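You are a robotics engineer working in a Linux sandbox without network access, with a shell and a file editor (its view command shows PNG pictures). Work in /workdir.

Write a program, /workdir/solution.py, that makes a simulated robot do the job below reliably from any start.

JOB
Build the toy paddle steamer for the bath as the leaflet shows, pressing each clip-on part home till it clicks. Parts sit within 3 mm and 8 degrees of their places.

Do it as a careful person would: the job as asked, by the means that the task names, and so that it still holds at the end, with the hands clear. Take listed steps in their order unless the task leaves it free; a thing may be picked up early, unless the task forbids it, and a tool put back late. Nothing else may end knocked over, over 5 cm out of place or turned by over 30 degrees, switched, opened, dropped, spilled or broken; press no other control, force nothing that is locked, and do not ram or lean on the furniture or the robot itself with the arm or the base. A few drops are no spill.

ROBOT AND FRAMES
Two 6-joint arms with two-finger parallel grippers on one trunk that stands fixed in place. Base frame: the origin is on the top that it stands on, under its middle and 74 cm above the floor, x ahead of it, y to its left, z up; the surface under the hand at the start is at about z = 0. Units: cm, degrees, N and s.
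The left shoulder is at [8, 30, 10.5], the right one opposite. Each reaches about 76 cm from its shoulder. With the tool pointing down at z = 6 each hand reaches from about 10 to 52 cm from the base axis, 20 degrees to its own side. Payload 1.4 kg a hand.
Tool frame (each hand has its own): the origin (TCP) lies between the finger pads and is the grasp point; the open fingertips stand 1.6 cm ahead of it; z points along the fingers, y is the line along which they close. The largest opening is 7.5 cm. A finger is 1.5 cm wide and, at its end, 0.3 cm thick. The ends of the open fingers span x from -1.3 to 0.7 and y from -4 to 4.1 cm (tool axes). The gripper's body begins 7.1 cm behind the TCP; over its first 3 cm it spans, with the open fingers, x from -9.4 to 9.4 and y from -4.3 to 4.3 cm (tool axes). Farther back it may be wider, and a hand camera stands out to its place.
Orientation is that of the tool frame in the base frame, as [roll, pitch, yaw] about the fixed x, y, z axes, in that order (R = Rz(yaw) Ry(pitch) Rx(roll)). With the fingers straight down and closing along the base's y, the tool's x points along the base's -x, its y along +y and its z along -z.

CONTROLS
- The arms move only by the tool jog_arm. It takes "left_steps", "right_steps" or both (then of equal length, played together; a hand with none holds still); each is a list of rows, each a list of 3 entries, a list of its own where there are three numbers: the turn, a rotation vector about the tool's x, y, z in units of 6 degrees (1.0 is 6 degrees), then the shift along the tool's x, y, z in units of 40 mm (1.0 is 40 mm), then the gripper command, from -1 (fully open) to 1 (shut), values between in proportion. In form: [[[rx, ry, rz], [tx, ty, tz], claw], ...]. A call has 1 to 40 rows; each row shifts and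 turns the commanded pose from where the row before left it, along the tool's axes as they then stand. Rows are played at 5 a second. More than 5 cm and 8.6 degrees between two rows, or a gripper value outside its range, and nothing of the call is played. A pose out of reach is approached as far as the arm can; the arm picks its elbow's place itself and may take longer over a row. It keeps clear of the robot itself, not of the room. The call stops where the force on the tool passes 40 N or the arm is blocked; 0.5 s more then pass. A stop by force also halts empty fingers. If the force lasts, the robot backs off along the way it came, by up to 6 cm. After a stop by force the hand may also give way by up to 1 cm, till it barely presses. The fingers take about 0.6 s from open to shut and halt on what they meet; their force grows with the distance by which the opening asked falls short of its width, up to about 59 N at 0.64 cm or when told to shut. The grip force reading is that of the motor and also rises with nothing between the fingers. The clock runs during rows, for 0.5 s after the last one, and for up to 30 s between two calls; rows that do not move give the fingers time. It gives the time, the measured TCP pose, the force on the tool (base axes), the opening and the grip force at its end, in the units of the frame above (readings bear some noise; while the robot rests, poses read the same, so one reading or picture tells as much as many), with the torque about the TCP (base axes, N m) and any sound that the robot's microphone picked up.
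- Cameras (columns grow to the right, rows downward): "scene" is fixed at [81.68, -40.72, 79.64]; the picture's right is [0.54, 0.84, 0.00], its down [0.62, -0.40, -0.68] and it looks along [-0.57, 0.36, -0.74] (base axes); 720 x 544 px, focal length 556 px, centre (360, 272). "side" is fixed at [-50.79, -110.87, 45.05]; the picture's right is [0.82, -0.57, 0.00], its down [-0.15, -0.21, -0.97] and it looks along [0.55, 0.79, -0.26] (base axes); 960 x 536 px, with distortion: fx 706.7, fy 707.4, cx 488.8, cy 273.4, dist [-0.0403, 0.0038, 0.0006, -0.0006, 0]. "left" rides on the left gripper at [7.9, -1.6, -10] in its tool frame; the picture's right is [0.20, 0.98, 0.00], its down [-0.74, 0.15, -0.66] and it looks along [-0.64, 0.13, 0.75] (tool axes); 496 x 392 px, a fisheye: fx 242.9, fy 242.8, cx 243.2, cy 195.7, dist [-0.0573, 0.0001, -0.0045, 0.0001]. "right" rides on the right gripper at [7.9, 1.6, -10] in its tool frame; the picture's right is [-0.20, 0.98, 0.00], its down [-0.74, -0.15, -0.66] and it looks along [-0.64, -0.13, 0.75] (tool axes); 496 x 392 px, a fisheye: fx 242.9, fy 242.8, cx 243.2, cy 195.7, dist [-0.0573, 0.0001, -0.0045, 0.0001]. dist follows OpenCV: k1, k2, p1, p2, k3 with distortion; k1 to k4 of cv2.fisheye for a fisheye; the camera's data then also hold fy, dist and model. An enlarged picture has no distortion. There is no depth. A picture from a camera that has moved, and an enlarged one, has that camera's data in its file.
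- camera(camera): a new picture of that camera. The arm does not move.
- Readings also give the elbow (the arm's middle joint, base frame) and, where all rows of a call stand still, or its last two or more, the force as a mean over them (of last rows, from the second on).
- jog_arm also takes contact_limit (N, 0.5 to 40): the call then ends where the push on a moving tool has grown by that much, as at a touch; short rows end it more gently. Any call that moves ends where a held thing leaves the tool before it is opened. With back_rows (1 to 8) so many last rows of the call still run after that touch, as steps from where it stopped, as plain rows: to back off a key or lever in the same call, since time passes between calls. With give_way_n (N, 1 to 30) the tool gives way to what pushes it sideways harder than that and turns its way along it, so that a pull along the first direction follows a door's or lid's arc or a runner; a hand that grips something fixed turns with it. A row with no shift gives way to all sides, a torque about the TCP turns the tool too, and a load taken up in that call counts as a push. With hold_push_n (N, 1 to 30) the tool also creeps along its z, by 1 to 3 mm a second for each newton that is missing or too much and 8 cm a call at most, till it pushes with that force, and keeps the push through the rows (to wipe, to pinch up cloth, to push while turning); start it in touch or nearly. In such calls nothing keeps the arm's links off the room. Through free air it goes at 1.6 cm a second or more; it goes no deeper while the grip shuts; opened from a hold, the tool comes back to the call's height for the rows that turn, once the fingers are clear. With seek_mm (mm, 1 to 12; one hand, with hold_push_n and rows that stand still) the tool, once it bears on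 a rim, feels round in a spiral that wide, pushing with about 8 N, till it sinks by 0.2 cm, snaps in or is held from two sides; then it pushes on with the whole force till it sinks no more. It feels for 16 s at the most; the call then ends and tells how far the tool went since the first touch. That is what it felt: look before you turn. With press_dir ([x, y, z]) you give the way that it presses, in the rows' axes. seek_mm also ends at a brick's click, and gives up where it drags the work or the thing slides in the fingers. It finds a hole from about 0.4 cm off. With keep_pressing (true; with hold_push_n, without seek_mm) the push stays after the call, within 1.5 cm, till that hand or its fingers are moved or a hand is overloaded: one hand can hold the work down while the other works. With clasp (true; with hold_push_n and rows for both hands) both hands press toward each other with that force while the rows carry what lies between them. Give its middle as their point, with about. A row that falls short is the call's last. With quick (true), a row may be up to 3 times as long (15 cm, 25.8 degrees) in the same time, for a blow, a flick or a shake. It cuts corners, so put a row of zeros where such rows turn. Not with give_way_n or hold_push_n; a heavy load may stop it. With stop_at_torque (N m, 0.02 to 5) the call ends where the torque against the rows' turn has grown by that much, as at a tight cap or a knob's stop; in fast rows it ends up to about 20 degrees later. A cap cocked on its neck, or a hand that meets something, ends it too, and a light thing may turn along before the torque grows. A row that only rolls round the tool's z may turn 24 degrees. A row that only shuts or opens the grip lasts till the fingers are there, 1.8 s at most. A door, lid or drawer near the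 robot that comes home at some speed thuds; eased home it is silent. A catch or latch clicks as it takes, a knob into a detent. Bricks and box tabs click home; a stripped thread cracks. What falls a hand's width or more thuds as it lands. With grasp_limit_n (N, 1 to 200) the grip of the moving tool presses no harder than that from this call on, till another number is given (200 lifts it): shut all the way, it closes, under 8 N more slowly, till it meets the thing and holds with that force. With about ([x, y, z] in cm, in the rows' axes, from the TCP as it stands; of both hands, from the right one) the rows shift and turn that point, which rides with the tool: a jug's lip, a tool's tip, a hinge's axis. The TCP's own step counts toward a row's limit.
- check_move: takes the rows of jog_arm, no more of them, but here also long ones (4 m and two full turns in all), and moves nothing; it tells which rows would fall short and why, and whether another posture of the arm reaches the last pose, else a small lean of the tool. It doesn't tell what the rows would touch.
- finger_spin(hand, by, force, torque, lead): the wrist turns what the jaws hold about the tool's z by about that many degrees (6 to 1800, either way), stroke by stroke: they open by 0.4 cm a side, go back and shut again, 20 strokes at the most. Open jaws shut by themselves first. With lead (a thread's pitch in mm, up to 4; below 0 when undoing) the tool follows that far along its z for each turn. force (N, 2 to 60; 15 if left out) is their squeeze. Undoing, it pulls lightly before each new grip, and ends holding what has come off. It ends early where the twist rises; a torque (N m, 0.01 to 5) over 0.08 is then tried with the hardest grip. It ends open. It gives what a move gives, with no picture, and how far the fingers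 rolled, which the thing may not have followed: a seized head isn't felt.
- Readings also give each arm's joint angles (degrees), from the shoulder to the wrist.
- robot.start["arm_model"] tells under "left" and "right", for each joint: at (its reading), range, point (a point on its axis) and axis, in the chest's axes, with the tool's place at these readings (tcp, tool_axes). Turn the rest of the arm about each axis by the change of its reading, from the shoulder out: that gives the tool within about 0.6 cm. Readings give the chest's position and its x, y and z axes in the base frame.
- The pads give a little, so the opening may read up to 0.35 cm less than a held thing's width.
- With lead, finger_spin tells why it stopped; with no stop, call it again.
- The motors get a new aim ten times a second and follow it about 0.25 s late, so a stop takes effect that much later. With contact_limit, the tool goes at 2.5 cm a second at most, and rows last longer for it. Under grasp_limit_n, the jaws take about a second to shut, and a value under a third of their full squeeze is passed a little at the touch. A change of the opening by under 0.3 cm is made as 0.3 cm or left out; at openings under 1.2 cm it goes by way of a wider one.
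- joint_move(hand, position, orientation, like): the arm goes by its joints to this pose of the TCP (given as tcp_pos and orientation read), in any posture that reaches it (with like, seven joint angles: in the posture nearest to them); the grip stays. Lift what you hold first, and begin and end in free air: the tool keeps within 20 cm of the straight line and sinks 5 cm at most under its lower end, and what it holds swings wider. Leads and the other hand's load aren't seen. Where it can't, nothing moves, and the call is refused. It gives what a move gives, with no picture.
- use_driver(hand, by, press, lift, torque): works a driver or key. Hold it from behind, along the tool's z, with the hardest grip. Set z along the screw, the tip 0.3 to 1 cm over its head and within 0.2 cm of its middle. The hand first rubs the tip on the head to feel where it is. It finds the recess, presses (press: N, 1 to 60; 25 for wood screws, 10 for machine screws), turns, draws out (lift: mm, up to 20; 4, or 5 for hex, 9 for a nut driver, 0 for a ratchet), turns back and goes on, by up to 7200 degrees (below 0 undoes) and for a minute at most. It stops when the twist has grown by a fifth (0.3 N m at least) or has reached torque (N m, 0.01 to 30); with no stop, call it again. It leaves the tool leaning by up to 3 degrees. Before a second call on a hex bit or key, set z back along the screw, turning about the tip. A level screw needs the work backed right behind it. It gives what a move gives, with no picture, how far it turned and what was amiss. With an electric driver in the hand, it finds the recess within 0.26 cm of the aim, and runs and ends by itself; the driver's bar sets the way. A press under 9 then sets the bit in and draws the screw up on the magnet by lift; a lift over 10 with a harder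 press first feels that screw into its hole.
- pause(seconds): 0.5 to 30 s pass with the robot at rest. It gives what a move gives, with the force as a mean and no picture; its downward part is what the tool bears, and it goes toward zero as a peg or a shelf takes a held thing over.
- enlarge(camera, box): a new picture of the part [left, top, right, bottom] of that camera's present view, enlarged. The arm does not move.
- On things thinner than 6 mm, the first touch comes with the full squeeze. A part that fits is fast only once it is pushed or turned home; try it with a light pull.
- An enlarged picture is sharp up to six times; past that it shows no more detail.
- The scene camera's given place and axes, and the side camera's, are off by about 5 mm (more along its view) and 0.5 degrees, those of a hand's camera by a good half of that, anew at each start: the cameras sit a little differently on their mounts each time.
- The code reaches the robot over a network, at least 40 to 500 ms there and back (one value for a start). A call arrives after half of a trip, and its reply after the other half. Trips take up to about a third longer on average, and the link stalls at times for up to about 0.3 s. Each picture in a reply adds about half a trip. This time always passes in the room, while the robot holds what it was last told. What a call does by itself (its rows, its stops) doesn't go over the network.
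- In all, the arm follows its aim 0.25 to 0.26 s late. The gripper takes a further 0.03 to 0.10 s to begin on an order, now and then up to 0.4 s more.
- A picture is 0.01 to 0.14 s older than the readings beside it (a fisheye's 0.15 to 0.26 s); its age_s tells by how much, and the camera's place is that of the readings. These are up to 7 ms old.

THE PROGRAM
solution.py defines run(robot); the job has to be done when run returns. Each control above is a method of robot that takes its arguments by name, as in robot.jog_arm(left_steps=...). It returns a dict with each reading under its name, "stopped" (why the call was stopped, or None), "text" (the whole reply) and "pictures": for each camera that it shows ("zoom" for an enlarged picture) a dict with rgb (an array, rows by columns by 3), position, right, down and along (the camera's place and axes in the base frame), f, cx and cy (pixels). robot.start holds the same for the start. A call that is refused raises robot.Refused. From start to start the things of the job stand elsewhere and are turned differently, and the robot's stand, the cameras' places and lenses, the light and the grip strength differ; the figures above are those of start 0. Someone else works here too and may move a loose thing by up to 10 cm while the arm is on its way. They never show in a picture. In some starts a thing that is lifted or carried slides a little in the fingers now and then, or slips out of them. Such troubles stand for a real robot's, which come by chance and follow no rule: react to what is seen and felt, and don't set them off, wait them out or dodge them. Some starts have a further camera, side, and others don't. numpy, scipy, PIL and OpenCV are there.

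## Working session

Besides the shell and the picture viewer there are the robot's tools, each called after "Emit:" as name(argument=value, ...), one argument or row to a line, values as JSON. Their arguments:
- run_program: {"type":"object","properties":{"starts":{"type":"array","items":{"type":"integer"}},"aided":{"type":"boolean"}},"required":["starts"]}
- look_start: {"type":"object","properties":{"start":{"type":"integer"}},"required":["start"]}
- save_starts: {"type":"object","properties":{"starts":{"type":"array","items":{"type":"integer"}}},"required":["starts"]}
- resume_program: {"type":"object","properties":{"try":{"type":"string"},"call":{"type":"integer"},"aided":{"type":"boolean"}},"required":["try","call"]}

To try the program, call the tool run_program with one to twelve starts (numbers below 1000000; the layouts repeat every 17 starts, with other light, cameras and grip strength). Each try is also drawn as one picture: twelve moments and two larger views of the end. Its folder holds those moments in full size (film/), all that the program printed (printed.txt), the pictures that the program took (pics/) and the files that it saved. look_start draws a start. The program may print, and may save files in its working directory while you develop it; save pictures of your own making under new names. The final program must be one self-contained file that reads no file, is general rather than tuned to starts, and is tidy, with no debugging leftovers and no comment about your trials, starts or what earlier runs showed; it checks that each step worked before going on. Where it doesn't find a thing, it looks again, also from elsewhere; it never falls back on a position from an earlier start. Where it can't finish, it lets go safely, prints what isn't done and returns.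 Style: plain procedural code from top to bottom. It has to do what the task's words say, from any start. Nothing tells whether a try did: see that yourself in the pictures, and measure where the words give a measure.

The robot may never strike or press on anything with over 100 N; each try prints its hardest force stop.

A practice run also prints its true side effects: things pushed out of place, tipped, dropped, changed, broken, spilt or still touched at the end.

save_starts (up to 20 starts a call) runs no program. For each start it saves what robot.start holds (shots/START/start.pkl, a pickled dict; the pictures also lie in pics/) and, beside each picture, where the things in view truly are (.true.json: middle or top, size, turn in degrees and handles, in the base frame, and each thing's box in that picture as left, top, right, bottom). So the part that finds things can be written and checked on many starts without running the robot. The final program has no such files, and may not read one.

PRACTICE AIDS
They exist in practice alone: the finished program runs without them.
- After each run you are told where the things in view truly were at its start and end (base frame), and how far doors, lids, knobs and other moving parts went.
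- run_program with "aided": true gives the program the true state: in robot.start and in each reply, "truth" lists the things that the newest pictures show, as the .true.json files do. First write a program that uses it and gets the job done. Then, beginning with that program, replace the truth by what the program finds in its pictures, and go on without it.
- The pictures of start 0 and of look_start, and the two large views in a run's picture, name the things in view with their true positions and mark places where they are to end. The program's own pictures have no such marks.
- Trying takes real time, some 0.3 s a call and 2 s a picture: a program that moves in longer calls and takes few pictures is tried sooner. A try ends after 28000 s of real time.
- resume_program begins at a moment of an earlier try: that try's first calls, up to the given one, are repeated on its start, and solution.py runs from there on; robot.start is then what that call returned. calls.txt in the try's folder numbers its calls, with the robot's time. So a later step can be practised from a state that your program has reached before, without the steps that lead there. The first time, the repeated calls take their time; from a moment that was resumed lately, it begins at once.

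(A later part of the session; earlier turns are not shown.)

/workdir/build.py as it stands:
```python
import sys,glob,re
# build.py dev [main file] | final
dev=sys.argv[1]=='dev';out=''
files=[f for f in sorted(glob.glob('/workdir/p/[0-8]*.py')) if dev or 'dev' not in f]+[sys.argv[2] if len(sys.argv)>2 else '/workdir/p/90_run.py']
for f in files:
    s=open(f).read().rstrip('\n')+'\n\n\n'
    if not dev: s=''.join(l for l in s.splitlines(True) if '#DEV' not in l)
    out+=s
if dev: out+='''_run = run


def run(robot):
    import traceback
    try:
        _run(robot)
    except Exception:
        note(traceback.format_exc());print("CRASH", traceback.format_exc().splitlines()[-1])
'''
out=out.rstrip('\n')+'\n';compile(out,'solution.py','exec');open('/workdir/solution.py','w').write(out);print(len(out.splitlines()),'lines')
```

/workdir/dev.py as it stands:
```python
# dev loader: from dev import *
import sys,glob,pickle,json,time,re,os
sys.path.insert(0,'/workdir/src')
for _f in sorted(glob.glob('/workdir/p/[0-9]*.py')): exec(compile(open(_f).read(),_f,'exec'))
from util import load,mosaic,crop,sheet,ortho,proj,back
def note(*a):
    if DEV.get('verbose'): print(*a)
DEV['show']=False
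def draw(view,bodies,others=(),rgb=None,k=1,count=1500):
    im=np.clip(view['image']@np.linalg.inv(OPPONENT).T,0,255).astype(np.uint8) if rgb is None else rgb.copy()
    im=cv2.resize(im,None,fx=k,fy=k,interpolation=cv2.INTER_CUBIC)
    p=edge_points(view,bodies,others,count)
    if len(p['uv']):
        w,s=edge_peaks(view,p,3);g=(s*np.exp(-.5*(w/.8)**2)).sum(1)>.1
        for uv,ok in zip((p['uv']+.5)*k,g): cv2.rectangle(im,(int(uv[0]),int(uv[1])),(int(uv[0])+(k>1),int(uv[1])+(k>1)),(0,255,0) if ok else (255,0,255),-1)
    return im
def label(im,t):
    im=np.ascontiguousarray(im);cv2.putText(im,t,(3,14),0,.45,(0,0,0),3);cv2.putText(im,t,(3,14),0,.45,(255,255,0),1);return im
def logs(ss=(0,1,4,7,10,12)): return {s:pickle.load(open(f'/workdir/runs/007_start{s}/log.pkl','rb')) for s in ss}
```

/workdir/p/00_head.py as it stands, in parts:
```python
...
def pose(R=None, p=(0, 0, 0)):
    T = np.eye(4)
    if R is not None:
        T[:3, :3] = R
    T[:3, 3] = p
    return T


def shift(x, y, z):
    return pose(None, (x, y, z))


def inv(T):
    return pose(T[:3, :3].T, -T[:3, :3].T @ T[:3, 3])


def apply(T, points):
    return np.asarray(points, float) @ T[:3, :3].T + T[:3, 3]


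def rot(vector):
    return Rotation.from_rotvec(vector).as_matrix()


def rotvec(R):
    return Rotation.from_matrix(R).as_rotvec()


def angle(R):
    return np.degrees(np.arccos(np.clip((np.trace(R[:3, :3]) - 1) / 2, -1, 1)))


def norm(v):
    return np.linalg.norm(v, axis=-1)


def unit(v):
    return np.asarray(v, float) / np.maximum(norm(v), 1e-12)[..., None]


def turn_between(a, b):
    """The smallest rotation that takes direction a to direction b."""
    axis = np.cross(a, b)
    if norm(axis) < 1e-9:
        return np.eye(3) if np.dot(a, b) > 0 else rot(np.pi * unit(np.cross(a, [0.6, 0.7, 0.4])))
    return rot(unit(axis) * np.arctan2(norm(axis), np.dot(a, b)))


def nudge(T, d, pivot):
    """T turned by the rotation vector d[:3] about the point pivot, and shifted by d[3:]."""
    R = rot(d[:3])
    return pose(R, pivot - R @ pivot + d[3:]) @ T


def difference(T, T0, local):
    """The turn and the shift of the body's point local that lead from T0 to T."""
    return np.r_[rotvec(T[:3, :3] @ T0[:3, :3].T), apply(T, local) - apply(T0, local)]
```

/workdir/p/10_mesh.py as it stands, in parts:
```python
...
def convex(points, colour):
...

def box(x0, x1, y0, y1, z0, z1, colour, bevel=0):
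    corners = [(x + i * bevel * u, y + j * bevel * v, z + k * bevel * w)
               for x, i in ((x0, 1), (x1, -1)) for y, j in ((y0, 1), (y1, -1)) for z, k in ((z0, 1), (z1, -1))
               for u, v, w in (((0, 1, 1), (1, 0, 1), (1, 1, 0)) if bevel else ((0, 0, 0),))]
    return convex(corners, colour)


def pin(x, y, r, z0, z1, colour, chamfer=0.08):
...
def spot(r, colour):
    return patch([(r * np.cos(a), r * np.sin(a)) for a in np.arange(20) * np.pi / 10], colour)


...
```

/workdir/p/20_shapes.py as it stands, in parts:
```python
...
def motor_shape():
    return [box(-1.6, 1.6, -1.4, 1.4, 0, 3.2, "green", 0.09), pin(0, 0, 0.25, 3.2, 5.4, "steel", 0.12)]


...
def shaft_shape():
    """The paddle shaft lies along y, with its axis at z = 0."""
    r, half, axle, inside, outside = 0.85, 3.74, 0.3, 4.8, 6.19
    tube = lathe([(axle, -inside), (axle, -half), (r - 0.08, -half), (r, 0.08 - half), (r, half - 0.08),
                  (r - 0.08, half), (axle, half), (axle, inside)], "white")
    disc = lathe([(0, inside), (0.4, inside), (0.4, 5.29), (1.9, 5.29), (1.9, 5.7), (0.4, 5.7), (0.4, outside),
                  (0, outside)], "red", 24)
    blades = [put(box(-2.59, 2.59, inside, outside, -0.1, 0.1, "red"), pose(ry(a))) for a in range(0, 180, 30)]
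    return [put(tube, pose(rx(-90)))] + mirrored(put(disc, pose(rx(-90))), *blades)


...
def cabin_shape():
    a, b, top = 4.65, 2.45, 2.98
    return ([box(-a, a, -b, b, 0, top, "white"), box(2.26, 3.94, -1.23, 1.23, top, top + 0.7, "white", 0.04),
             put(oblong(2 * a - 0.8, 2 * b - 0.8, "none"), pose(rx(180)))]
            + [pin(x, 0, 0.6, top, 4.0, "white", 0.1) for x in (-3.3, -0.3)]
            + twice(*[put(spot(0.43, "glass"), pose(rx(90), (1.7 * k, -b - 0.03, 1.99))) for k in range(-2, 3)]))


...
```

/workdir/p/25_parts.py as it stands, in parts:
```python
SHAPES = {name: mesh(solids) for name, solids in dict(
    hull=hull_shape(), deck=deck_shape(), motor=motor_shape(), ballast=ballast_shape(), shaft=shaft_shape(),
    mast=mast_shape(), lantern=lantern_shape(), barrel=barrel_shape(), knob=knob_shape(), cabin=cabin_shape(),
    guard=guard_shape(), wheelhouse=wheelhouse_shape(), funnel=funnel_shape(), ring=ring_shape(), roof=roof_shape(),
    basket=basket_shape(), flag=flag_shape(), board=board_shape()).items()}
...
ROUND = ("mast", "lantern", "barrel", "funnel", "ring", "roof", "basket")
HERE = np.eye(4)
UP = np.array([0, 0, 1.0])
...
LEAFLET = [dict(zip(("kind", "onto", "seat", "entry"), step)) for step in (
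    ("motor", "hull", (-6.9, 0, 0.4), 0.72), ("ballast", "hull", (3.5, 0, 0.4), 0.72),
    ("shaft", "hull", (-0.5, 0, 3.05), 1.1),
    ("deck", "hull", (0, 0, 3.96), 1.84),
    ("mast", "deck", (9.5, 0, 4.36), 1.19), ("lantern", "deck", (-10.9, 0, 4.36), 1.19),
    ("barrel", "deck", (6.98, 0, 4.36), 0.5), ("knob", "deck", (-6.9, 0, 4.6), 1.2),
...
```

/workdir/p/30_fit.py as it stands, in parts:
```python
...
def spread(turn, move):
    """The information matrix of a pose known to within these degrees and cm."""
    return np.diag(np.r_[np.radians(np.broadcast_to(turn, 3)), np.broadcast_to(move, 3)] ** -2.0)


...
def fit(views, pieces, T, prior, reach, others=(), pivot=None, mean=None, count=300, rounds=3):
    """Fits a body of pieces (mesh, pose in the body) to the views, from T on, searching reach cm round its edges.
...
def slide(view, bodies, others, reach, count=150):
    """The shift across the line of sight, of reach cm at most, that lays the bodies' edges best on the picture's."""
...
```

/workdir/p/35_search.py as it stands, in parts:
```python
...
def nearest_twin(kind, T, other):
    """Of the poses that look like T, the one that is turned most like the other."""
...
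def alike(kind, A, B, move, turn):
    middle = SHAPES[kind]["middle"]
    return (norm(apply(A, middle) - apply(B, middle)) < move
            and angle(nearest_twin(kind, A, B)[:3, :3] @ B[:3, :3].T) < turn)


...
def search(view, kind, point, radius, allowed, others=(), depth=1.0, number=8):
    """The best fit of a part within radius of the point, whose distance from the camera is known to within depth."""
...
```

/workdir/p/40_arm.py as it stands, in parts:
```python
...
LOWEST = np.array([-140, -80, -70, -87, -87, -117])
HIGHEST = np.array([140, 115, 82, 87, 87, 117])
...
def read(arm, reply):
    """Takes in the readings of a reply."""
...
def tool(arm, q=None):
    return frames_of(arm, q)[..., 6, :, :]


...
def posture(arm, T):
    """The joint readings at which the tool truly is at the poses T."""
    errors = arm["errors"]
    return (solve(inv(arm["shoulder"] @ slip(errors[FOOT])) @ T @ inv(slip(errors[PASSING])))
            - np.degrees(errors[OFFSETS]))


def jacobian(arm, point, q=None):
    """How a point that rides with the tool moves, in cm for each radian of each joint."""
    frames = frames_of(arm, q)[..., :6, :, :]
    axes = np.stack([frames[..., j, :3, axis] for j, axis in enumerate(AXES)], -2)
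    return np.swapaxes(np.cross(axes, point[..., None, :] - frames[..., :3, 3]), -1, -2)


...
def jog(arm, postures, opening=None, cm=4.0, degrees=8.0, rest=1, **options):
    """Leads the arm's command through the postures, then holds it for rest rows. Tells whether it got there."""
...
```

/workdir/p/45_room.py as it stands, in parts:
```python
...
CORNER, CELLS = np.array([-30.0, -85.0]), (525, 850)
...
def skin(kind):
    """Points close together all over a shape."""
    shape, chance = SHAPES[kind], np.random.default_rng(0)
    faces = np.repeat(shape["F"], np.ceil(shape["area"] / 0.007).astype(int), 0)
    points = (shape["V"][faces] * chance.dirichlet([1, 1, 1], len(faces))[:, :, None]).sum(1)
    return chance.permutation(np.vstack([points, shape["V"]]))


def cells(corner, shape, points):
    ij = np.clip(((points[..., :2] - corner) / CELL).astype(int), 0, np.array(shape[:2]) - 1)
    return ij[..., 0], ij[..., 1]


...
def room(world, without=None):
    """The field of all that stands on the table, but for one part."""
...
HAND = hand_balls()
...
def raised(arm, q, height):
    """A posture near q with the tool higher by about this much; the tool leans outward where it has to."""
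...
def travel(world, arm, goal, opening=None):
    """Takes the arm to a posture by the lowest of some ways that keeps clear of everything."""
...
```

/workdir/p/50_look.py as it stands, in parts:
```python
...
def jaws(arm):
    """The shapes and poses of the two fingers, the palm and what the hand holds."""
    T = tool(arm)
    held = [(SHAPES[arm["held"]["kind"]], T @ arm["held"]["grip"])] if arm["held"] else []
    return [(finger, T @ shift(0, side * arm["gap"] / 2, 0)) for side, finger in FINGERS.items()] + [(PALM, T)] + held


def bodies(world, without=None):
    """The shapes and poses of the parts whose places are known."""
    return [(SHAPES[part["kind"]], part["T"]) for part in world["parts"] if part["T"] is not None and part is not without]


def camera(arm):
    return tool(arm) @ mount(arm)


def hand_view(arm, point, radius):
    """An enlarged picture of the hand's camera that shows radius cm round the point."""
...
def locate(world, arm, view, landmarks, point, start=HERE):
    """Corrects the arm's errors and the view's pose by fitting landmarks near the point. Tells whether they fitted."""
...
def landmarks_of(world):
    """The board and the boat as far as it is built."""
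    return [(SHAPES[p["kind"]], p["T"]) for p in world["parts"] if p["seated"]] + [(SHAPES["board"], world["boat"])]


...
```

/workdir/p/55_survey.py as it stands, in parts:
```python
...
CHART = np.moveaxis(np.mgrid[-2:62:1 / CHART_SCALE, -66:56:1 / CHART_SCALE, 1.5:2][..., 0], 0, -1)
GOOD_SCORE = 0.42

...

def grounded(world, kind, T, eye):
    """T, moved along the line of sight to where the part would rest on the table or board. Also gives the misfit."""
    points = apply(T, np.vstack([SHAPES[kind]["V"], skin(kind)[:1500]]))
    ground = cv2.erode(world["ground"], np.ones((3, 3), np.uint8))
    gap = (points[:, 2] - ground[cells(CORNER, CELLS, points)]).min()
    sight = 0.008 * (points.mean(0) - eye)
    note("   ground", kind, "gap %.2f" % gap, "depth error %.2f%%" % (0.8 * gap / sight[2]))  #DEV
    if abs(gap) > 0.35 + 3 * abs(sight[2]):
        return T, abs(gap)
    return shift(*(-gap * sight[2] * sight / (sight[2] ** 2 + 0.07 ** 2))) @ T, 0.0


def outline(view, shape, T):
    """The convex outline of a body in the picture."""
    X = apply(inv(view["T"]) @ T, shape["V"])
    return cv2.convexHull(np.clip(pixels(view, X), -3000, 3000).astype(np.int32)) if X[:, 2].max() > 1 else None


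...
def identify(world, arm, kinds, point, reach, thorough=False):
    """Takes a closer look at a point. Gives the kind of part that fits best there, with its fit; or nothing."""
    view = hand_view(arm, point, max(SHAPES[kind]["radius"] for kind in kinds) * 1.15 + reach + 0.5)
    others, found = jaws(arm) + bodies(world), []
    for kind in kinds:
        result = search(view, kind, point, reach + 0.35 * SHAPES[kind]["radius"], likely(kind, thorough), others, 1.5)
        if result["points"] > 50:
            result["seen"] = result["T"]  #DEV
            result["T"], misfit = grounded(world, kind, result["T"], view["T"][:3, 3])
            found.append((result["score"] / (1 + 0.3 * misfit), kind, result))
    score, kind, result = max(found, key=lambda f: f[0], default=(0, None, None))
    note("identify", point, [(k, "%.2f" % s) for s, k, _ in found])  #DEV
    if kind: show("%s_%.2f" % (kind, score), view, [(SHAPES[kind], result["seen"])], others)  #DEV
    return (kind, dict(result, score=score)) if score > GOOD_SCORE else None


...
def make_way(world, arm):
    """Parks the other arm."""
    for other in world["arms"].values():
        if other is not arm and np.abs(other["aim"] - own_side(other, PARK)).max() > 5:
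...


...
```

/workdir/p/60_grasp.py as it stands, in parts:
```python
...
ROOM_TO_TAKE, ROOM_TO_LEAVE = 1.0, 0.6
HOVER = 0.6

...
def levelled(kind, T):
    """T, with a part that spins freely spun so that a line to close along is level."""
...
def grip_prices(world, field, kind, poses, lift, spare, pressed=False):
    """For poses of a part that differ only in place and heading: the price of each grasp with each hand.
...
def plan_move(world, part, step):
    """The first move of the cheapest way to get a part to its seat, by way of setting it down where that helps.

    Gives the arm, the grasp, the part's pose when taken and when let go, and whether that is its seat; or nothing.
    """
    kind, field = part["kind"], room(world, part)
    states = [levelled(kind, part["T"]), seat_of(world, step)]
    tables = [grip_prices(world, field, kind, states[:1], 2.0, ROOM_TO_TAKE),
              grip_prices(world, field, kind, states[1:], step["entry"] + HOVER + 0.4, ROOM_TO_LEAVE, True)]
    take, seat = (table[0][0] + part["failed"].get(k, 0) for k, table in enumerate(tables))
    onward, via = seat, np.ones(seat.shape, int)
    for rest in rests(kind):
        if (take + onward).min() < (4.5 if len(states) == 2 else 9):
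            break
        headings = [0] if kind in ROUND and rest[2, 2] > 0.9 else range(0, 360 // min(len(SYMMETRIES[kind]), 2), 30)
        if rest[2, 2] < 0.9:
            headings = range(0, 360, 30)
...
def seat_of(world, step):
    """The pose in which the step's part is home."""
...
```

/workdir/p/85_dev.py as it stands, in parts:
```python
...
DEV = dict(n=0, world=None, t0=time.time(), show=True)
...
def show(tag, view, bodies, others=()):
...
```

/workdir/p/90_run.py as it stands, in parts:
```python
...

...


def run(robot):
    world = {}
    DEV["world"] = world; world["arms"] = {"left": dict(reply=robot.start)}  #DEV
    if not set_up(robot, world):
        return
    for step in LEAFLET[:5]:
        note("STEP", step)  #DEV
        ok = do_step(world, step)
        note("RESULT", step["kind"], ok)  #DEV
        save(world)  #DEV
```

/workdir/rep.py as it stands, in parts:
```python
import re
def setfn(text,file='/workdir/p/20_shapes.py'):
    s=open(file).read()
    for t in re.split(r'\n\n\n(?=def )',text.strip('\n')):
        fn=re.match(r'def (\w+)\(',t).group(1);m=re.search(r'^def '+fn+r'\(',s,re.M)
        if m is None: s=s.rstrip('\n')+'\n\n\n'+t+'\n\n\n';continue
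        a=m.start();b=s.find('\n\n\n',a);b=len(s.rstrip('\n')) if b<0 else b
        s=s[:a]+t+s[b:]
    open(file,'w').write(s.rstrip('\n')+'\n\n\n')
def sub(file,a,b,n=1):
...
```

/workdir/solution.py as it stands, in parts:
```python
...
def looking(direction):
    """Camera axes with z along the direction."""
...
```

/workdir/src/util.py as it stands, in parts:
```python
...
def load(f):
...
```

```bash
cd /workdir
python - <<'EOF'
from rep import *
setfn('''def box(x0, x1, y0, y1, z0, z1, colour, bevel=0):
    arcs = unit([(u, v, 5 - u - v) for u in range(6) for v in range(6 - u)]) if bevel else np.ones((1, 3))
    corners = [(x + i * bevel * u, y + j * bevel * v, z + k * bevel * w)
               for x, i in ((x0, 1), (x1, -1)) for y, j in ((y0, 1), (y1, -1)) for z, k in ((z0, 1), (z1, -1))
               for u, v, w in 1 - arcs]
    return convex(corners, colour)
''','p/10_mesh.py')
sub('p/20_shapes.py','"green", 0.09)','"green", 0.13)')
sub('p/20_shapes.py','"white", 0.04)','"white")')
sub('p/60_grasp.py','''HOVER = 0.6''','''HOVER, RUN_UP = 0.35, 1.2''')
sub('p/60_grasp.py','''step["entry"] + HOVER + 0.4''','''step["entry"] + HOVER + RUN_UP''')
EOF
cat > p/65_hold.py <<'EOF'
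# ---------------------------------------------------------------- taking a part and setting it down

# The joints' stiffness in N cm for each radian, and turns that take up the play of those that a descent leaves alone.
STIFFNESS = np.array([35000, 35000, 38000, 1000, 1000, 1000])
PLAY = np.array([0.7, 0, 0, 0, -1.3, 1.3])


def come_down(arm, goal, opening=None):
    """Brings the tool down onto a pose nearby with the play of each joint taken up the same way every time."""
    q = posture(arm, goal) + arm["lag"]
    high = raised(arm, q, RUN_UP)
    arrived = jog(arm, [high + PLAY, high + PLAY, high, (high + q) / 2, q], opening, cm=1.5, degrees=4, rest=0)
    arm["lag"] += (arm["aim"] - arm["q"] - arm["lag"]) * (0.7 if arm["lag"].any() else 1)
    return arrived


def rise_by(arm, height):
    """Lifts the tool straight up."""
    steps = int(np.ceil(height / 1.5))
    return jog(arm, [raised(arm, arm["aim"], height * (k + 1) / steps) for k in range(steps)], cm=1.5, rest=0)


def middle_of(kind, T):
    return apply(T, SHAPES[kind]["middle"])


def refit(view, kind, T, prior, reach, others):
    """Fits a part that is expected at T; looks further afield if it is not there. Gives the fit, or nothing."""
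    shape, point = SHAPES[kind], middle_of(kind, T)
    start = shift(*slide(view, [(shape, T)], others, reach)) @ T
    results = [fit([view], [(shape, HERE)], S, prior, r, others, mean=T) for S, r in ((T, 0.5 * reach), (start, 0.2))]
    result = max(results, key=lambda r: r["support"])
    if result["support"] < 0.6:
        found = search(view, kind, point, 2 * reach, lambda R: np.ones(len(R), bool), others, 0.7)
        if found["score"] > GOOD_SCORE and found["support"] > result["support"] + 0.05:
            result = found
    if result["points"] > 30:
        result = fit([view], [(shape, HERE)], result["T"], prior * 0.5, 0.06, others, count=500, rounds=2)
        result["T"] = nearest_twin(kind, result["T"], T)
    note("refit", kind, "support %.2f n %d" % (result["support"], result["points"]),  #DEV
         np.degrees(difference(result["T"], T, shape["middle"])[:3]), difference(result["T"], T, shape["middle"])[3:])  #DEV
    show("refit_" + kind, view, [(shape, result["T"])], others)  #DEV
    return result if result["support"] > 0.5 and result["points"] > 30 else None


def look_at(world, arm, part, reach):
    """Renews the pose of a loose part from where the hand is. Tells whether it was seen."""
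    kind = part["kind"]
    view = hand_view(arm, middle_of(kind, part["T"]), SHAPES[kind]["radius"] + 2 * reach + 0.5)
    result = refit(view, kind, part["T"], spread(5, (reach, reach, 0.3)), reach, jaws(arm) + bodies(world, part))
    if result:
        part["T"] = grounded(world, kind, result["T"], view["T"][:3, 3])[0]
    return bool(result)


def look_in_hand(world, arm, known=False):
    """Renews the pose of the held part in the hand, if it isn't known or has slid. Tells whether it was seen there."""
    part, T = arm["held"], tool(arm)
    kind, axes, expected = part["kind"], np.kron(np.eye(2), T[:3, :3]), T @ part["grip"]
    view, others = hand_view(arm, middle_of(kind, expected), SHAPES[kind]["radius"] + 1.2), jaws(arm)[:3] + bodies(world)
    result = refit(view, kind, expected, axes @ spread((2, 6, 2), (0.25, 0.1, 0.25)) @ axes.T, 0.4, others)
    if result and known:
        same = fit([view], [(SHAPES[kind], HERE)], expected, spread(0.02, 0.002), 0.03, others, count=500, rounds=1)
        note("   same %.2f" % same["support"])  #DEV
        if same["support"] > result["support"] - 0.06:
            return True
    if result:
        part["grip"] = inv(T) @ result["T"]
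    return bool(result)


def take(world, part, move):
    """Picks a part up as planned. Tells whether it is in the hand; if not, its pose is renewed or forgotten."""
    arm, kind, width = move["arm"], part["kind"], move["width"]
    planned, goal = part["T"], move["start"] @ move["grasp"]
    over = np.clip(apply(planned, SHAPES[kind]["V"])[:, 2].max() - apply(goal, HAND[:8, :3])[:, 2].min(), 0.8, 4) + 0.4
    make_way(world, arm)
    travel(world, arm, raised(arm, posture(arm, goal), over + 2.0), width + 2.5)
    point, arm["lag"] = middle_of(kind, planned), np.zeros(6)
    locate(world, arm, hand_view(arm, point, 40), landmarks_of(world), point)
    for k in range(4):
        if not look_at(world, arm, part, 0.3 if k else 0.8):
            part["T"] = None
            return False
        if not alike(kind, part["T"], planned, 0.7, 8):
            return False
        goal = nearest_twin(kind, part["T"], move["start"]) @ move["grasp"]
        above = tool(arm, raised(arm, posture(arm, goal), over))
        note("   off", difference(tool(arm), above, np.zeros(3))[3:])  #DEV
        if k and norm(difference(tool(arm), above, np.zeros(3))[3:5]) < 0.15 or k == 3:
            break
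        come_down(arm, above, width + ROOM_TO_TAKE)
    jog(arm, [raised(arm, posture(arm, goal), h) + arm["lag"] for h in np.linspace(over, 0, 4)[1:]], cm=0.7, rest=0)
    note("at grasp", difference(tool(arm), goal, np.zeros(3))[3:], arm["force"])  #DEV
    before = inv(tool(arm)) @ goal @ inv(move["grasp"])
    jog(arm, [], width - 0.25, rest=2)
    jog(arm, [], 0, rest=2)
    note("closed", "gap %.2f width %.2f" % (arm["gap"], width), arm["reply"][arm["hand"] + "_gripper_force"], arm["force"])  #DEV
    part["grip"] = shift(0, -(before @ move["grasp"])[1, 3], 0) @ before
    part["T"], arm["held"] = None, part
    rise_by(arm, 2.5)
    if abs(arm["gap"] - width) < 0.6 and look_in_hand(world, arm):
        note("grip off plan", np.degrees(difference(part["grip"], inv(move["grasp"]), SHAPES[kind]["middle"])[:3]), difference(part["grip"], inv(move["grasp"]), SHAPES[kind]["middle"])[3:])  #DEV
        return True
    jog(arm, [posture(arm, shift(0, 0, 0.2) @ goal)], cm=0.7)
    let_go(world, arm)
    return False


def let_go(world, arm):
    """Opens the fingers and lifts them off the part."""
    part = arm["held"]
    part["T"], arm["held"] = tool(arm) @ part.pop("grip"), None
    jog(arm, [], arm["gap"] + 0.2 + ROOM_TO_LEAVE, rest=3)
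    top = apply(part["T"], SHAPES[part["kind"]]["V"])[:, 2].max()
    rise_by(arm, np.clip(top - apply(tool(arm), HAND[:8, :3])[:, 2].min(), 0.5, 4) + 1.2)


def holding(arm, end, height=0):
    """The tool's pose at which the held part is this high above the pose end."""
    return shift(0, 0, height) @ end @ inv(arm["held"]["grip"])


def held_off(arm, end):
    """The turn and the shift by which the held part lies off the pose end."""
    return difference(tool(arm) @ arm["held"]["grip"], end, np.zeros(3))


def suited(arm, end, planned):
    """The pose end, spun if the held part spins freely so that the tool is turned most like the planned pose."""
    kind = arm["held"]["kind"]
    if kind in ROUND or kind == "shaft":
        axis = 1 if kind == "shaft" else 2
        spins = [end @ pose(rot(np.radians(a) * np.eye(3)[axis])) for a in range(-60, 61)]
        return min(spins, key=lambda T: angle(holding(arm, T)[:3, :3] @ planned[:3, :3].T))
    return end


def bear(arm, end, height, force=0):
    """Commands the held part to this height above the pose end, and beyond it so far that it bears down with a force."""
    q = posture(arm, holding(arm, end, height))
    give = np.degrees(jacobian(arm, end[:3, 3] + height * UP, q).T @ (-force * UP) / STIFFNESS)
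    return jog(arm, [np.clip(q + arm["lag"] + give, LOWEST - 1, HIGHEST + 1)], cm=0.3, degrees=1.5, rest=0)


def set_down(world, move):
    """Sets the held part down on a free spot."""
    arm, planned = move["arm"], move["end"] @ move["grasp"]
    end, arm["lag"] = suited(arm, move["end"], planned), np.zeros(6)
    travel(world, arm, raised(arm, posture(arm, holding(arm, end)), 2.5))
    locate(world, arm, hand_view(arm, end[:3, 3], 40), landmarks_of(world), end[:3, 3])
    look_in_hand(world, arm, True)
    end = suited(arm, move["end"], planned)
    come_down(arm, holding(arm, end, 0.6))
    rest = arm["force"][2]
    for height in np.arange(0.3, -0.9, -0.15):
        bear(arm, end, height)
        note("   down %.2f" % height, held_off(arm, end)[3:], arm["force"])  #DEV
        if arm["force"][2] > rest + 3:
            break
    let_go(world, arm)


def boat_marks(world):
    return [(SHAPES[p["kind"]], p["T"]) for p in world["parts"] if p["seated"]]


def fit_on(world, move, step):
    """Puts the held part on its seat."""
    arm, entry = move["arm"], step["entry"]
    part, planned, arm["lag"] = arm["held"], move["end"] @ move["grasp"], np.zeros(6)
    end = suited(arm, move["end"], planned)
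    travel(world, arm, raised(arm, posture(arm, holding(arm, end)), entry + HOVER + RUN_UP + 0.5))
    point, radius = end[:3, 3] + entry * UP, max(8, SHAPES[part["kind"]]["radius"] + 4)
    marks = landmarks_of(world) if part["kind"] == "deck" else boat_marks(world)
    locate(world, arm, hand_view(arm, point, 20), marks, point)
    look_in_hand(world, arm, True)
    end = suited(arm, move["end"], planned)
    for k in range(6):
        come_down(arm, holding(arm, end, entry + HOVER + (0.4 if k == 0 else 0)))
        locate(world, arm, hand_view(arm, point, radius), marks, point)
        off = held_off(arm, end)
        note("   align", np.degrees(off[:3]), off[3:] - (entry + HOVER) * UP, arm["force"], arm["lag"])  #DEV
        if k and norm(off[3:5]) + 0.5 * SHAPES[part["kind"]]["radius"] * abs(off[2]) < 0.06 + 0.01 * k:
            break
    note("tool", tool(arm)[:3, 2], "q", arm["q"])  #DEV
    rest, height, force, T = arm["force"][2], entry + HOVER, 0, HERE
    for k in range(40):
        bearing = arm["force"][2] - rest
        if bearing > 28 or height < -0.8 and force == 0 or force > 34:
            break
        if bearing < 3 and force == 0:
            height -= 0.2
        else:
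            force = max(min(force + 4, bearing + 8), 0)
            height = max(seen[2], -0.2)
        if not bear(arm, end, height, force): note(arm["reply"]["text"]); break
        view = hand_view(arm, point, radius)
        for reach in (0.6, 0.1): r = fit([view], marks, T, spread(1.5, 0.7), reach, jaws(arm), point, HERE, 700, 2); T = r["T"]
        true = inv(T) @ tool(arm)
        seen = difference(true @ part["grip"], end, np.zeros(3))
        note("   cmd %.2f %2.0f" % (height, force), "read", held_off(arm, end)[3:], "seen", np.degrees(seen[:3]), seen[3:], "%.2f" % r["support"], "F", arm["force"], "lag", arm["aim"] - arm["q"], "flex", arm["q"] - posture(arm, true), [(k_, v) for k_, v in arm["reply"].items() if "sound" in k_ or "mic" in k_ or "hear" in k_])
        DEV.setdefault("flex", []).append((part["kind"], arm["hand"], force, arm["aim"], arm["q"], arm["lag"].copy(), posture(arm, true), arm["force"], r["support"], seen))
        seen = seen[3:]
        if "click" in arm["reply"]["text"]: note("   TEXT", arm["reply"]["text"][-200:], list(arm["reply"])); break
    pickle.dump(DEV["flex"], open("flex.pkl", "wb"))
    bear(arm, end, seen[2])
    locate(world, arm, hand_view(arm, point, radius), marks, point)  #DEV
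    look_in_hand(world, arm, True)  #DEV
    d = held_off(arm, end)  #DEV
    note("SEATED?", part["kind"], np.degrees(d[:3]), d[3:], "sight", unit(end[:3, 3] - camera(arm)[:3, 3]))  #DEV
    let_go(world, arm)
    locate(world, arm, hand_view(arm, point, radius), marks, point)  #DEV
    view = hand_view(arm, middle_of(part["kind"], end), SHAPES[part["kind"]]["radius"] + 1.5)  #DEV
    refit(view, part["kind"], end, spread(4, 0.3), 0.4, jaws(arm) + bodies(world, part))  #DEV
    part["T"], part["seated"] = end, True
    return d[5] < 0.25
EOF
sed -i 's/LEAFLET\[:5\]/LEAFLET[:9]/' p/90_run.py
cat > t12.py <<'EOF'
from dev import *
DEV['verbose']=True
w=pickle.load(open('runs/013_start4/world.pkl','rb'))
for p in w['parts']:
    if p['kind'] in('shaft','deck'): p['seated']=False;p['T']=None
p=w['parts'][2];print(p['kind'],p['T'])
f=room(w,p);st=LEAFLET[1]
for P,lift,sp,pr in ((levelled('ballast',p['T']),2,1,False),(seat_of(w,st),2.2,.6,True)):
    a=grip_prices(w,f,'ballast',[P],lift,sp,pr)[0][0];print(np.isfinite(a).sum(1),a.min(1),[np.flatnonzero(np.isfinite(x)) //7*10 for x in a])
EOF
python t12.py
```

```text
ballast [[-0.29 -0.96  0.01 33.  ]
 [ 0.96 -0.29  0.03 15.65]
 [-0.03  0.02  1.   -0.26]
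 [ 0.    0.    0.    1.  ]]
[0 0] [inf inf] [array([], dtype=int64), array([], dtype=int64)]
[ 8 68] [2.97 1.47] [array([150, 150, 330, 330, 510, 510, 690, 690]), array([  0,   0,   0,   0,   0,   0,  10, 150, 150, 160, 160, 160, 170, 170, 170, 170, 170, 180, 180, 180, 180, 180, 180, 190, 330, 330, 340, 340, 340, 350, 350, 350, 350, 350, 360, 360, 360, 360,
       360, 360, 370, 510, 510, 520, 520, 520, 530, 530, 530, 530, 530, 540, 540, 540, 540, 540, 540, 550, 690, 690, 700, 700, 700, 710, 710, 710, 710, 710])]
```

```bash
cd /workdir && python - <<'EOF'
from rep import *
import re
s=open('p/55_survey.py').read()
a=s.index('def grounded(');b=s.index('def outline(')
s=s[:a]+'''@cache
def sides(kind):
    """The planes of a part's convex hull, and their distances from its middle."""
    planes = ConvexHull(SHAPES[kind]["V"]).equations
    return planes[:, :3], -planes[:, 3] - planes[:, :3] @ SHAPES[kind]["middle"]


def middle_of(kind, T):
    return apply(T, SHAPES[kind]["middle"])


def rested(world, view, kind, free, others):
    """The fit of a part that rests on the table or board, flat or leaning, if the picture allows it; else nothing."""
    middle, (normals, distances) = middle_of(kind, free["T"]), sides(kind)
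    sight = unit(middle - view["T"][:3, 3])
    normals = normals @ free["T"][:3, :3].T
    flat = turn_between(normals[np.argmin(distances + 99 * (normals[:, 2] > -0.98))], -UP)
    ground = cv2.erode(world["ground"], np.ones((3, 3), np.uint8))
    for R, tilt in ((flat, 0.1), (np.eye(3), 3))[angle(flat) > 12:]:
        T = nudge(free["T"], np.r_[rotvec(R), 0, 0, 0], middle)
        for _ in range(3):
            points = apply(T, np.vstack([SHAPES[kind]["V"], skin(kind)[:1500]]))
            gap = (points[:, 2] - ground[cells(CORNER, CELLS, points)]).min()
            T = shift(*np.clip(gap / -min(sight[2], -0.3), -1.5, 1.5) * sight) @ T
        if abs(gap) < 0.1:
            result = fit([view], [(SHAPES[kind], HERE)], T, spread((tilt, tilt, 8), (0.3, 0.3, 0.004)), 0.2, others)
            note("   rested", kind, tilt, "%.2f free %.2f" % (result["support"], free["support"]), "depth %.2f%%" % (100 * (middle_of(kind, result["T"]) - middle) @ sight / norm(middle - view["T"][:3, 3])))  #DEV
            if result["support"] > free["support"] - 0.1:
                return result
    return None


'''+s[b:]
s=s.replace('''            result["seen"] = result["T"]  #DEV
            result["T"], misfit = grounded(world, kind, result["T"], view["T"][:3, 3])
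            found.append((result["score"] / (1 + 0.3 * misfit), kind, result))''','''            resting = rested(world, view, kind, result, others) if result["score"] > 0.3 else None
            found.append((result["score"] * (resting["support"] / result["support"] if resting else 0.7), kind,
                          resting or result))''').replace('result["seen"]','result["T"]').replace('GOOD_SCORE = 0.42','GOOD_SCORE = 0.5')
open('p/55_survey.py','w').write(s)
sub('p/65_hold.py','''def middle_of(kind, T):
    return apply(T, SHAPES[kind]["middle"])


''','')
setfn('''def look_at(world, arm, part, reach):
    """Renews the pose of a loose part from where the hand is. Tells whether it was seen."""
    kind, others = part["kind"], jaws(arm) + bodies(world, part)
    view = hand_view(arm, middle_of(kind, part["T"]), SHAPES[kind]["radius"] + 2 * reach + 0.5)
    free = refit(view, kind, part["T"], spread(5, (reach, reach, 0.3)), reach, others)
    if free:
        part["T"] = (rested(world, view, kind, free, others) or free)["T"]
        deeper = middle_of(kind, free["T"]) - middle_of(kind, part["T"])
        part["T"] = shift(*deeper * 0.5 * np.exp(-(norm(deeper) / 0.4) ** 2)) @ part["T"]
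    return bool(free)
''','p/65_hold.py')
EOF
python build.py dev
```

```text
1885 lines
```

Emit:
run_program(
  starts=[4,9,0],
)

```text
start 4: the program ran to its end; ended at 24 s after 17 calls; force stops 0; side effects: none; picture: runs/015_start4/film.png
truly, at the start (base frame, cm): ballast weight middle [32.5, 15.8, 2.1], turned 106.0 degrees; clockwork motor middle [47.3, 28.6, 3.6], turned 102.0 degrees; paddle shaft middle [43.4, 13.4, 3.5], turned -90.0 degrees; boat deck middle [28.6, -7.5, 2.5], turned -90.0 degrees; life ring middle [16.5, 7.7, 0.4], turned 96.0 degrees; life ring middle [10.0, 16.0, 0.4], turned 135.0 degrees; cargo barrel middle [52.5, 17.4, 1.3], turned -107.0 degrees; lookout basket middle [27.3, 31.3, 1.7], turned 3.0 degrees; winding knob middle [38.3, 26.5, 1.5], turned -157.0 degrees; boat cabin middle [47.6, -33.1, 2.9], turned 79.0 degrees; paddle guard middle [36.3, -36.2, 2.1], turned 179.0 degrees; boat funnel middle [50.0, -18.0, 1.9], turned 164.0 degrees; paddle guard middle [17.1, -19.4, 1.2], turned 140.0 degrees; boat funnel middle [45.2, -43.7, 1.9], turned -33.0 degrees; wheelhouse middle [50.6, -42.6, 2.4], turned 161.0 degrees; wheelhouse roof middle [31.9, -24.6, 1.7], turned 23.0 degrees
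truly, at the end (base frame, cm): ballast weight middle [32.5, 15.8, 2.1], turned 106.0 degrees; clockwork motor middle [47.3, 28.6, 3.6], turned 102.0 degrees; paddle shaft middle [43.4, 13.4, 3.5], turned -90.0 degrees; boat deck middle [28.6, -7.5, 2.5], turned -90.0 degrees; life ring middle [16.5, 7.7, 0.4], turned 96.0 degrees; life ring middle [10.0, 16.0, 0.4], turned 135.0 degrees; cargo barrel middle [52.5, 17.4, 1.3], turned -107.0 degrees; lookout basket middle [27.3, 31.3, 1.7], turned 3.0 degrees; winding knob middle [38.3, 26.5, 1.5], turned -157.0 degrees; boat cabin middle [47.6, -33.1, 2.9], turned 79.0 degrees; paddle guard middle [36.3, -36.2, 2.1], turned 179.0 degrees; boat funnel middle [50.0, -18.0, 1.9], turned 164.0 degrees; paddle guard middle [17.1, -19.4, 1.2], turned 140.0 degrees; boat funnel middle [45.2, -43.7, 1.9], turned -33.0 degrees; wheelhouse middle [50.6, -42.6, 2.4], turned 161.0 degrees; wheelhouse roof middle [31.9, -24.6, 1.7], turned 23.0 degrees
CRASH TypeError: slice indices must be integers or None or have an __index__ method

start 9: the program ran to its end; ended at 26 s after 17 calls; force stops 0; side effects: none; picture: runs/015_start9/film.png
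truly, at the start (base frame, cm): ballast weight middle [44.2, 25.6, 2.1], turned -36.0 degrees; clockwork motor middle [47.3, 19.3, 3.6], turned 0.0 degrees; paddle shaft middle [43.4, 13.4, 3.5], turned -90.0 degrees; boat deck middle [25.9, -1.9, 2.5], turned 104.0 degrees; life ring middle [22.0, 19.4, 1.3], turned -152.0 degrees; life ring middle [12.5, 15.4, 0.4], turned 138.0 degrees; cargo barrel middle [36.6, 27.4, 2.2], turned -66.0 degrees; lookout basket middle [27.9, 23.8, 1.7], turned -173.0 degrees; winding knob middle [35.5, 31.7, 1.5], turned 74.0 degrees; boat cabin middle [47.4, -30.0, 2.9], turned -90.0 degrees; paddle guard middle [32.6, -33.4, 2.1], turned 66.0 degrees; boat funnel middle [42.7, -25.5, 1.9], turned -5.0 degrees; paddle guard middle [20.6, -34.6, 1.9], turned 67.0 degrees; boat funnel middle [31.7, -21.7, 1.9], turned -72.0 degrees; wheelhouse middle [49.9, -43.7, 2.4], turned 64.0 degrees; wheelhouse roof middle [42.0, -43.0, 1.7], turned -116.0 degrees
truly, at the end (base frame, cm): ballast weight middle [44.2, 25.6, 2.1], turned -36.0 degrees; clockwork motor middle [47.3, 19.3, 3.6], turned 0.0 degrees; paddle shaft middle [43.4, 13.4, 3.5], turned -90.0 degrees; boat deck middle [25.9, -1.9, 2.5], turned 104.0 degrees; life ring middle [22.0, 19.4, 1.3], turned -152.0 degrees; life ring middle [12.5, 15.4, 0.4], turned 138.0 degrees; cargo barrel middle [36.6, 27.4, 2.2], turned -66.0 degrees; lookout basket middle [27.9, 23.8, 1.7], turned -173.0 degrees; winding knob middle [35.5, 31.7, 1.5], turned 74.0 degrees; boat cabin middle [47.4, -30.0, 2.9], turned -90.0 degrees; paddle guard middle [32.6, -33.4, 2.1], turned 66.0 degrees; boat funnel middle [42.7, -25.5, 1.9], turned -5.0 degrees; paddle guard middle [20.6,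 -34.6, 1.9], turned 67.0 degrees; boat funnel middle [31.7, -21.7, 1.9], turned -72.0 degrees; wheelhouse middle [49.9, -43.7, 2.4], turned 64.0 degrees; wheelhouse roof middle [42.0, -43.0, 1.7], turned -116.0 degrees
CRASH TypeError: slice indices must be integers or None or have an __index__ method

start 0: the program ran to its end; ended at 26 s after 20 calls; force stops 0; side effects: none; picture: runs/015_start0/film.png
truly, at the start (base frame, cm): ballast weight middle [45.0, 27.9, 2.1], turned 72.0 degrees; clockwork motor middle [39.2, 23.4, 3.6], turned 88.0 degrees; paddle shaft middle [38.4, 13.4, 3.5], turned -90.0 degrees; boat deck middle [16.9, -7.8, 1.9], turned -97.0 degrees; life ring middle [15.2, 23.1, 0.4], turned 155.0 degrees; life ring middle [19.9, 8.4, 1.3], turned 30.0 degrees; cargo barrel middle [38.0, 33.7, 0.8], turned 1.0 degrees; lookout basket middle [10.6, 14.1, 0.8], turned -42.0 degrees; winding knob middle [34.3, 22.8, 1.5], turned 138.0 degrees; boat cabin middle [40.0, -31.1, 2.9], turned -90.0 degrees; paddle guard middle [26.4, -29.5, 2.4], turned -90.0 degrees; boat funnel middle [43.5, -23.3, 1.9], turned 44.0 degrees; paddle guard middle [20.5, -36.0, 2.1], turned 71.0 degrees; boat funnel middle [45.8, -36.0, 1.8], turned -117.0 degrees; wheelhouse middle [24.9, -49.4, 1.3], turned 92.0 degrees; wheelhouse roof middle [31.4, -46.8, 1.4], turned -131.0 degrees
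truly, at the end (base frame, cm): ballast weight middle [45.0, 27.9, 2.1], turned 72.0 degrees; clockwork motor middle [39.2, 23.4, 3.6], turned 88.0 degrees; paddle shaft middle [38.4, 13.4, 3.5], turned -90.0 degrees; boat deck middle [16.9, -7.8, 1.9], turned -97.0 degrees; life ring middle [15.2, 23.1, 0.4], turned 155.0 degrees; life ring middle [19.9, 8.4, 1.3], turned 30.0 degrees; cargo barrel middle [38.0, 33.7, 0.8], turned 1.0 degrees; lookout basket middle [10.6, 14.1, 0.8], turned -42.0 degrees; winding knob middle [34.3, 22.8, 1.5], turned 138.0 degrees; boat cabin middle [40.0, -31.1, 2.9], turned -90.0 degrees; paddle guard middle [26.4, -29.5, 2.4], turned -90.0 degrees; boat funnel middle [43.5, -23.3, 1.9], turned 44.0 degrees; paddle guard middle [20.5, -36.0, 2.1], turned 71.0 degrees; boat funnel middle [45.8, -36.0, 1.8], turned -117.0 degrees; wheelhouse middle [24.9, -49.4, 1.3], turned 92.0 degrees; wheelhouse roof middle [31.4, -46.8, 1.4], turned -131.0 degrees
CRASH TypeError: slice indices must be integers or None or have an __index__ method
```

```bash
cd /workdir && python - <<'EOF'
from rep import *
sub('p/55_survey.py','''((flat, 0.1), (np.eye(3), 3))[angle(flat) > 12:]:''','''[(flat, 0.1)] * int(angle(flat) < 12) + [(np.eye(3), 3)]:''')
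EOF
cat > lint.py <<'EOF'
# undefined global names / unused top-level names in solution.py
import ast,builtins,symtable,re
s=open('/workdir/solution.py').read();top=symtable.symtable(s,'s','exec')
G={x.get_name() for x in top.get_symbols() if x.is_assigned() or x.is_imported() or x.is_namespace()}|set(dir(builtins))
def walk(t):
    for x in t.get_symbols():
        if x.is_global() and x.is_referenced() and x.get_name() not in G: print('UNDEFINED',x.get_name(),'in',t.get_name())
    for c in t.get_children(): walk(c)
walk(top)
u=[n for n in G-set(dir(builtins)) if len(re.findall(r'\b'+n+r'\b',s))<2 and n!='run'];u and print('unused',u)
EOF
echo "exec(open('/workdir/lint.py').read())" >> build.py; python build.py dev
cat > t12.py <<'EOF'
from dev import *
DEV['verbose']=True
w=pickle.load(open('runs/013_start4/world.pkl','rb'))
p=w['parts'][2];eye=np.array([25,20,25.]);v=dict(T=pose(looking(p['T'][:3,3]-eye),eye),f=800,c=np.array([248,248.]),size=np.array([496,496]),image=np.random.rand(496,496,3).astype(np.float32))
print(rested(w,v,'ballast',dict(T=p['T'],support=0.),[])['T'])
EOF
python t12.py
```

```text
1885 lines
unused ['cKDTree', 'sys', 'json']
   rested ballast 0.1 0.02 free 0.00 depth -4.80%
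[[-0.28 -0.96 -0.   32.68]
 [ 0.96 -0.28 -0.   15.91]
 [ 0.   -0.    1.    0.9 ]
 [ 0.    0.    0.    1.  ]]
```

Emit:
run_program(
  starts=[4,9],
)

```text
start 4: the program ran to its end; ended at 219 s after 212 calls; force stops 0; side effects: steamer toy weight is still touched; picture: runs/016_start4/film.png
truly, at the start (base frame, cm): ballast weight middle [32.5, 15.8, 2.1], turned 106.0 degrees; clockwork motor middle [47.3, 28.6, 3.6], turned 102.0 degrees; paddle shaft middle [43.4, 13.4, 3.5], turned -90.0 degrees; boat deck middle [28.6, -7.5, 2.5], turned -90.0 degrees; life ring middle [16.5, 7.7, 0.4], turned 96.0 degrees; life ring middle [10.0, 16.0, 0.4], turned 135.0 degrees; cargo barrel middle [52.5, 17.4, 1.3], turned -107.0 degrees; lookout basket middle [27.3, 31.3, 1.7], turned 3.0 degrees; winding knob middle [38.3, 26.5, 1.5], turned -157.0 degrees; boat cabin middle [47.6, -33.1, 2.9], turned 79.0 degrees; paddle guard middle [36.3, -36.2, 2.1], turned 179.0 degrees; boat funnel middle [50.0, -18.0, 1.9], turned 164.0 degrees; paddle guard middle [17.1, -19.4, 1.2], turned 140.0 degrees; boat funnel middle [45.2, -43.7, 1.9], turned -33.0 degrees; wheelhouse middle [50.6, -42.6, 2.4], turned 161.0 degrees; wheelhouse roof middle [31.9, -24.6, 1.7], turned 23.0 degrees
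truly, at the end (base frame, cm): ballast weight middle [32.4, 16.0, 2.3], turned 106.0 degrees; clockwork motor middle [42.5, -0.7, 4.1], turned 90.0 degrees; paddle shaft middle [43.4, 13.4, 3.5], turned -90.0 degrees; boat deck middle [28.6, -7.5, 2.5], turned -90.0 degrees; life ring middle [16.5, 7.7, 0.4], turned 96.0 degrees; life ring middle [10.0, 16.0, 0.4], turned 135.0 degrees; cargo barrel middle [52.5, 17.4, 1.3], turned -107.0 degrees; lookout basket middle [27.3, 31.3, 1.7], turned 3.0 degrees; winding knob middle [38.3, 26.5, 1.5], turned -157.0 degrees; boat cabin middle [47.6, -33.1, 2.9], turned 79.0 degrees; paddle guard middle [36.3, -36.2, 2.1], turned 179.0 degrees; boat funnel middle [50.1, -17.6, 1.9], turned 77.0 degrees; paddle guard middle [17.1, -19.4, 1.2], turned 140.0 degrees; boat funnel middle [45.5, -43.4, 1.9], turned 54.0 degrees; wheelhouse middle [50.6, -42.6, 2.4], turned 161.0 degrees; wheelhouse roof middle [31.9, -24.6, 1.7], turned 23.0 degrees
  r = _umath_linalg.det(a, signature=signature)
CRASH numpy.linalg.LinAlgError: SVD did not converge

start 9: the program ran to its end; ended at 781 s after 765 calls; force stops 0; side effects: none; picture: runs/016_start9/film.png
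truly, at the start (base frame, cm): ballast weight middle [44.2, 25.6, 2.1], turned -36.0 degrees; clockwork motor middle [47.3, 19.3, 3.6], turned 0.0 degrees; paddle shaft middle [43.4, 13.4, 3.5], turned -90.0 degrees; boat deck middle [25.9, -1.9, 2.5], turned 104.0 degrees; life ring middle [22.0, 19.4, 1.3], turned -152.0 degrees; life ring middle [12.5, 15.4, 0.4], turned 138.0 degrees; cargo barrel middle [36.6, 27.4, 2.2], turned -66.0 degrees; lookout basket middle [27.9, 23.8, 1.7], turned -173.0 degrees; winding knob middle [35.5, 31.7, 1.5], turned 74.0 degrees; boat cabin middle [47.4, -30.0, 2.9], turned -90.0 degrees; paddle guard middle [32.6, -33.4, 2.1], turned 66.0 degrees; boat funnel middle [42.7, -25.5, 1.9], turned -5.0 degrees; paddle guard middle [20.6, -34.6, 1.9], turned 67.0 degrees; boat funnel middle [31.7, -21.7, 1.9], turned -72.0 degrees; wheelhouse middle [49.9, -43.7, 2.4], turned 64.0 degrees; wheelhouse roof middle [42.0, -43.0, 1.7], turned -116.0 degrees
truly, at the end (base frame, cm): ballast weight middle [42.4, -10.9, 2.9], turned -90.0 degrees; clockwork motor middle [42.4, -0.6, 4.1], turned -91.0 degrees; paddle shaft middle [42.5, -6.9, 4.0], turned -90.0 degrees; boat deck middle [42.4, -7.4, 5.7], turned -90.0 degrees; life ring middle [22.0, 19.4, 1.3], turned -152.0 degrees; life ring middle [12.5, 15.4, 0.4], turned 138.0 degrees; cargo barrel middle [42.4, -14.4, 6.6], turned 154.0 degrees; lookout basket middle [27.9, 23.9, 1.7], turned -173.0 degrees; winding knob middle [35.5, 31.7, 1.5], turned 74.0 degrees; boat cabin middle [42.4, -7.8, 7.3], turned -90.0 degrees; paddle guard middle [32.5, -33.4, 2.1], turned 66.0 degrees; boat funnel middle [42.6, -25.5, 1.9], turned -5.0 degrees; paddle guard middle [20.5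, -34.5, 1.8], turned 69.0 degrees; boat funnel middle [31.7, -21.7, 1.9], turned -72.0 degrees; wheelhouse middle [49.9, -43.6, 2.4], turned 64.0 degrees; wheelhouse roof middle [42.0, -42.9, 1.7], turned -116.0 degrees
```

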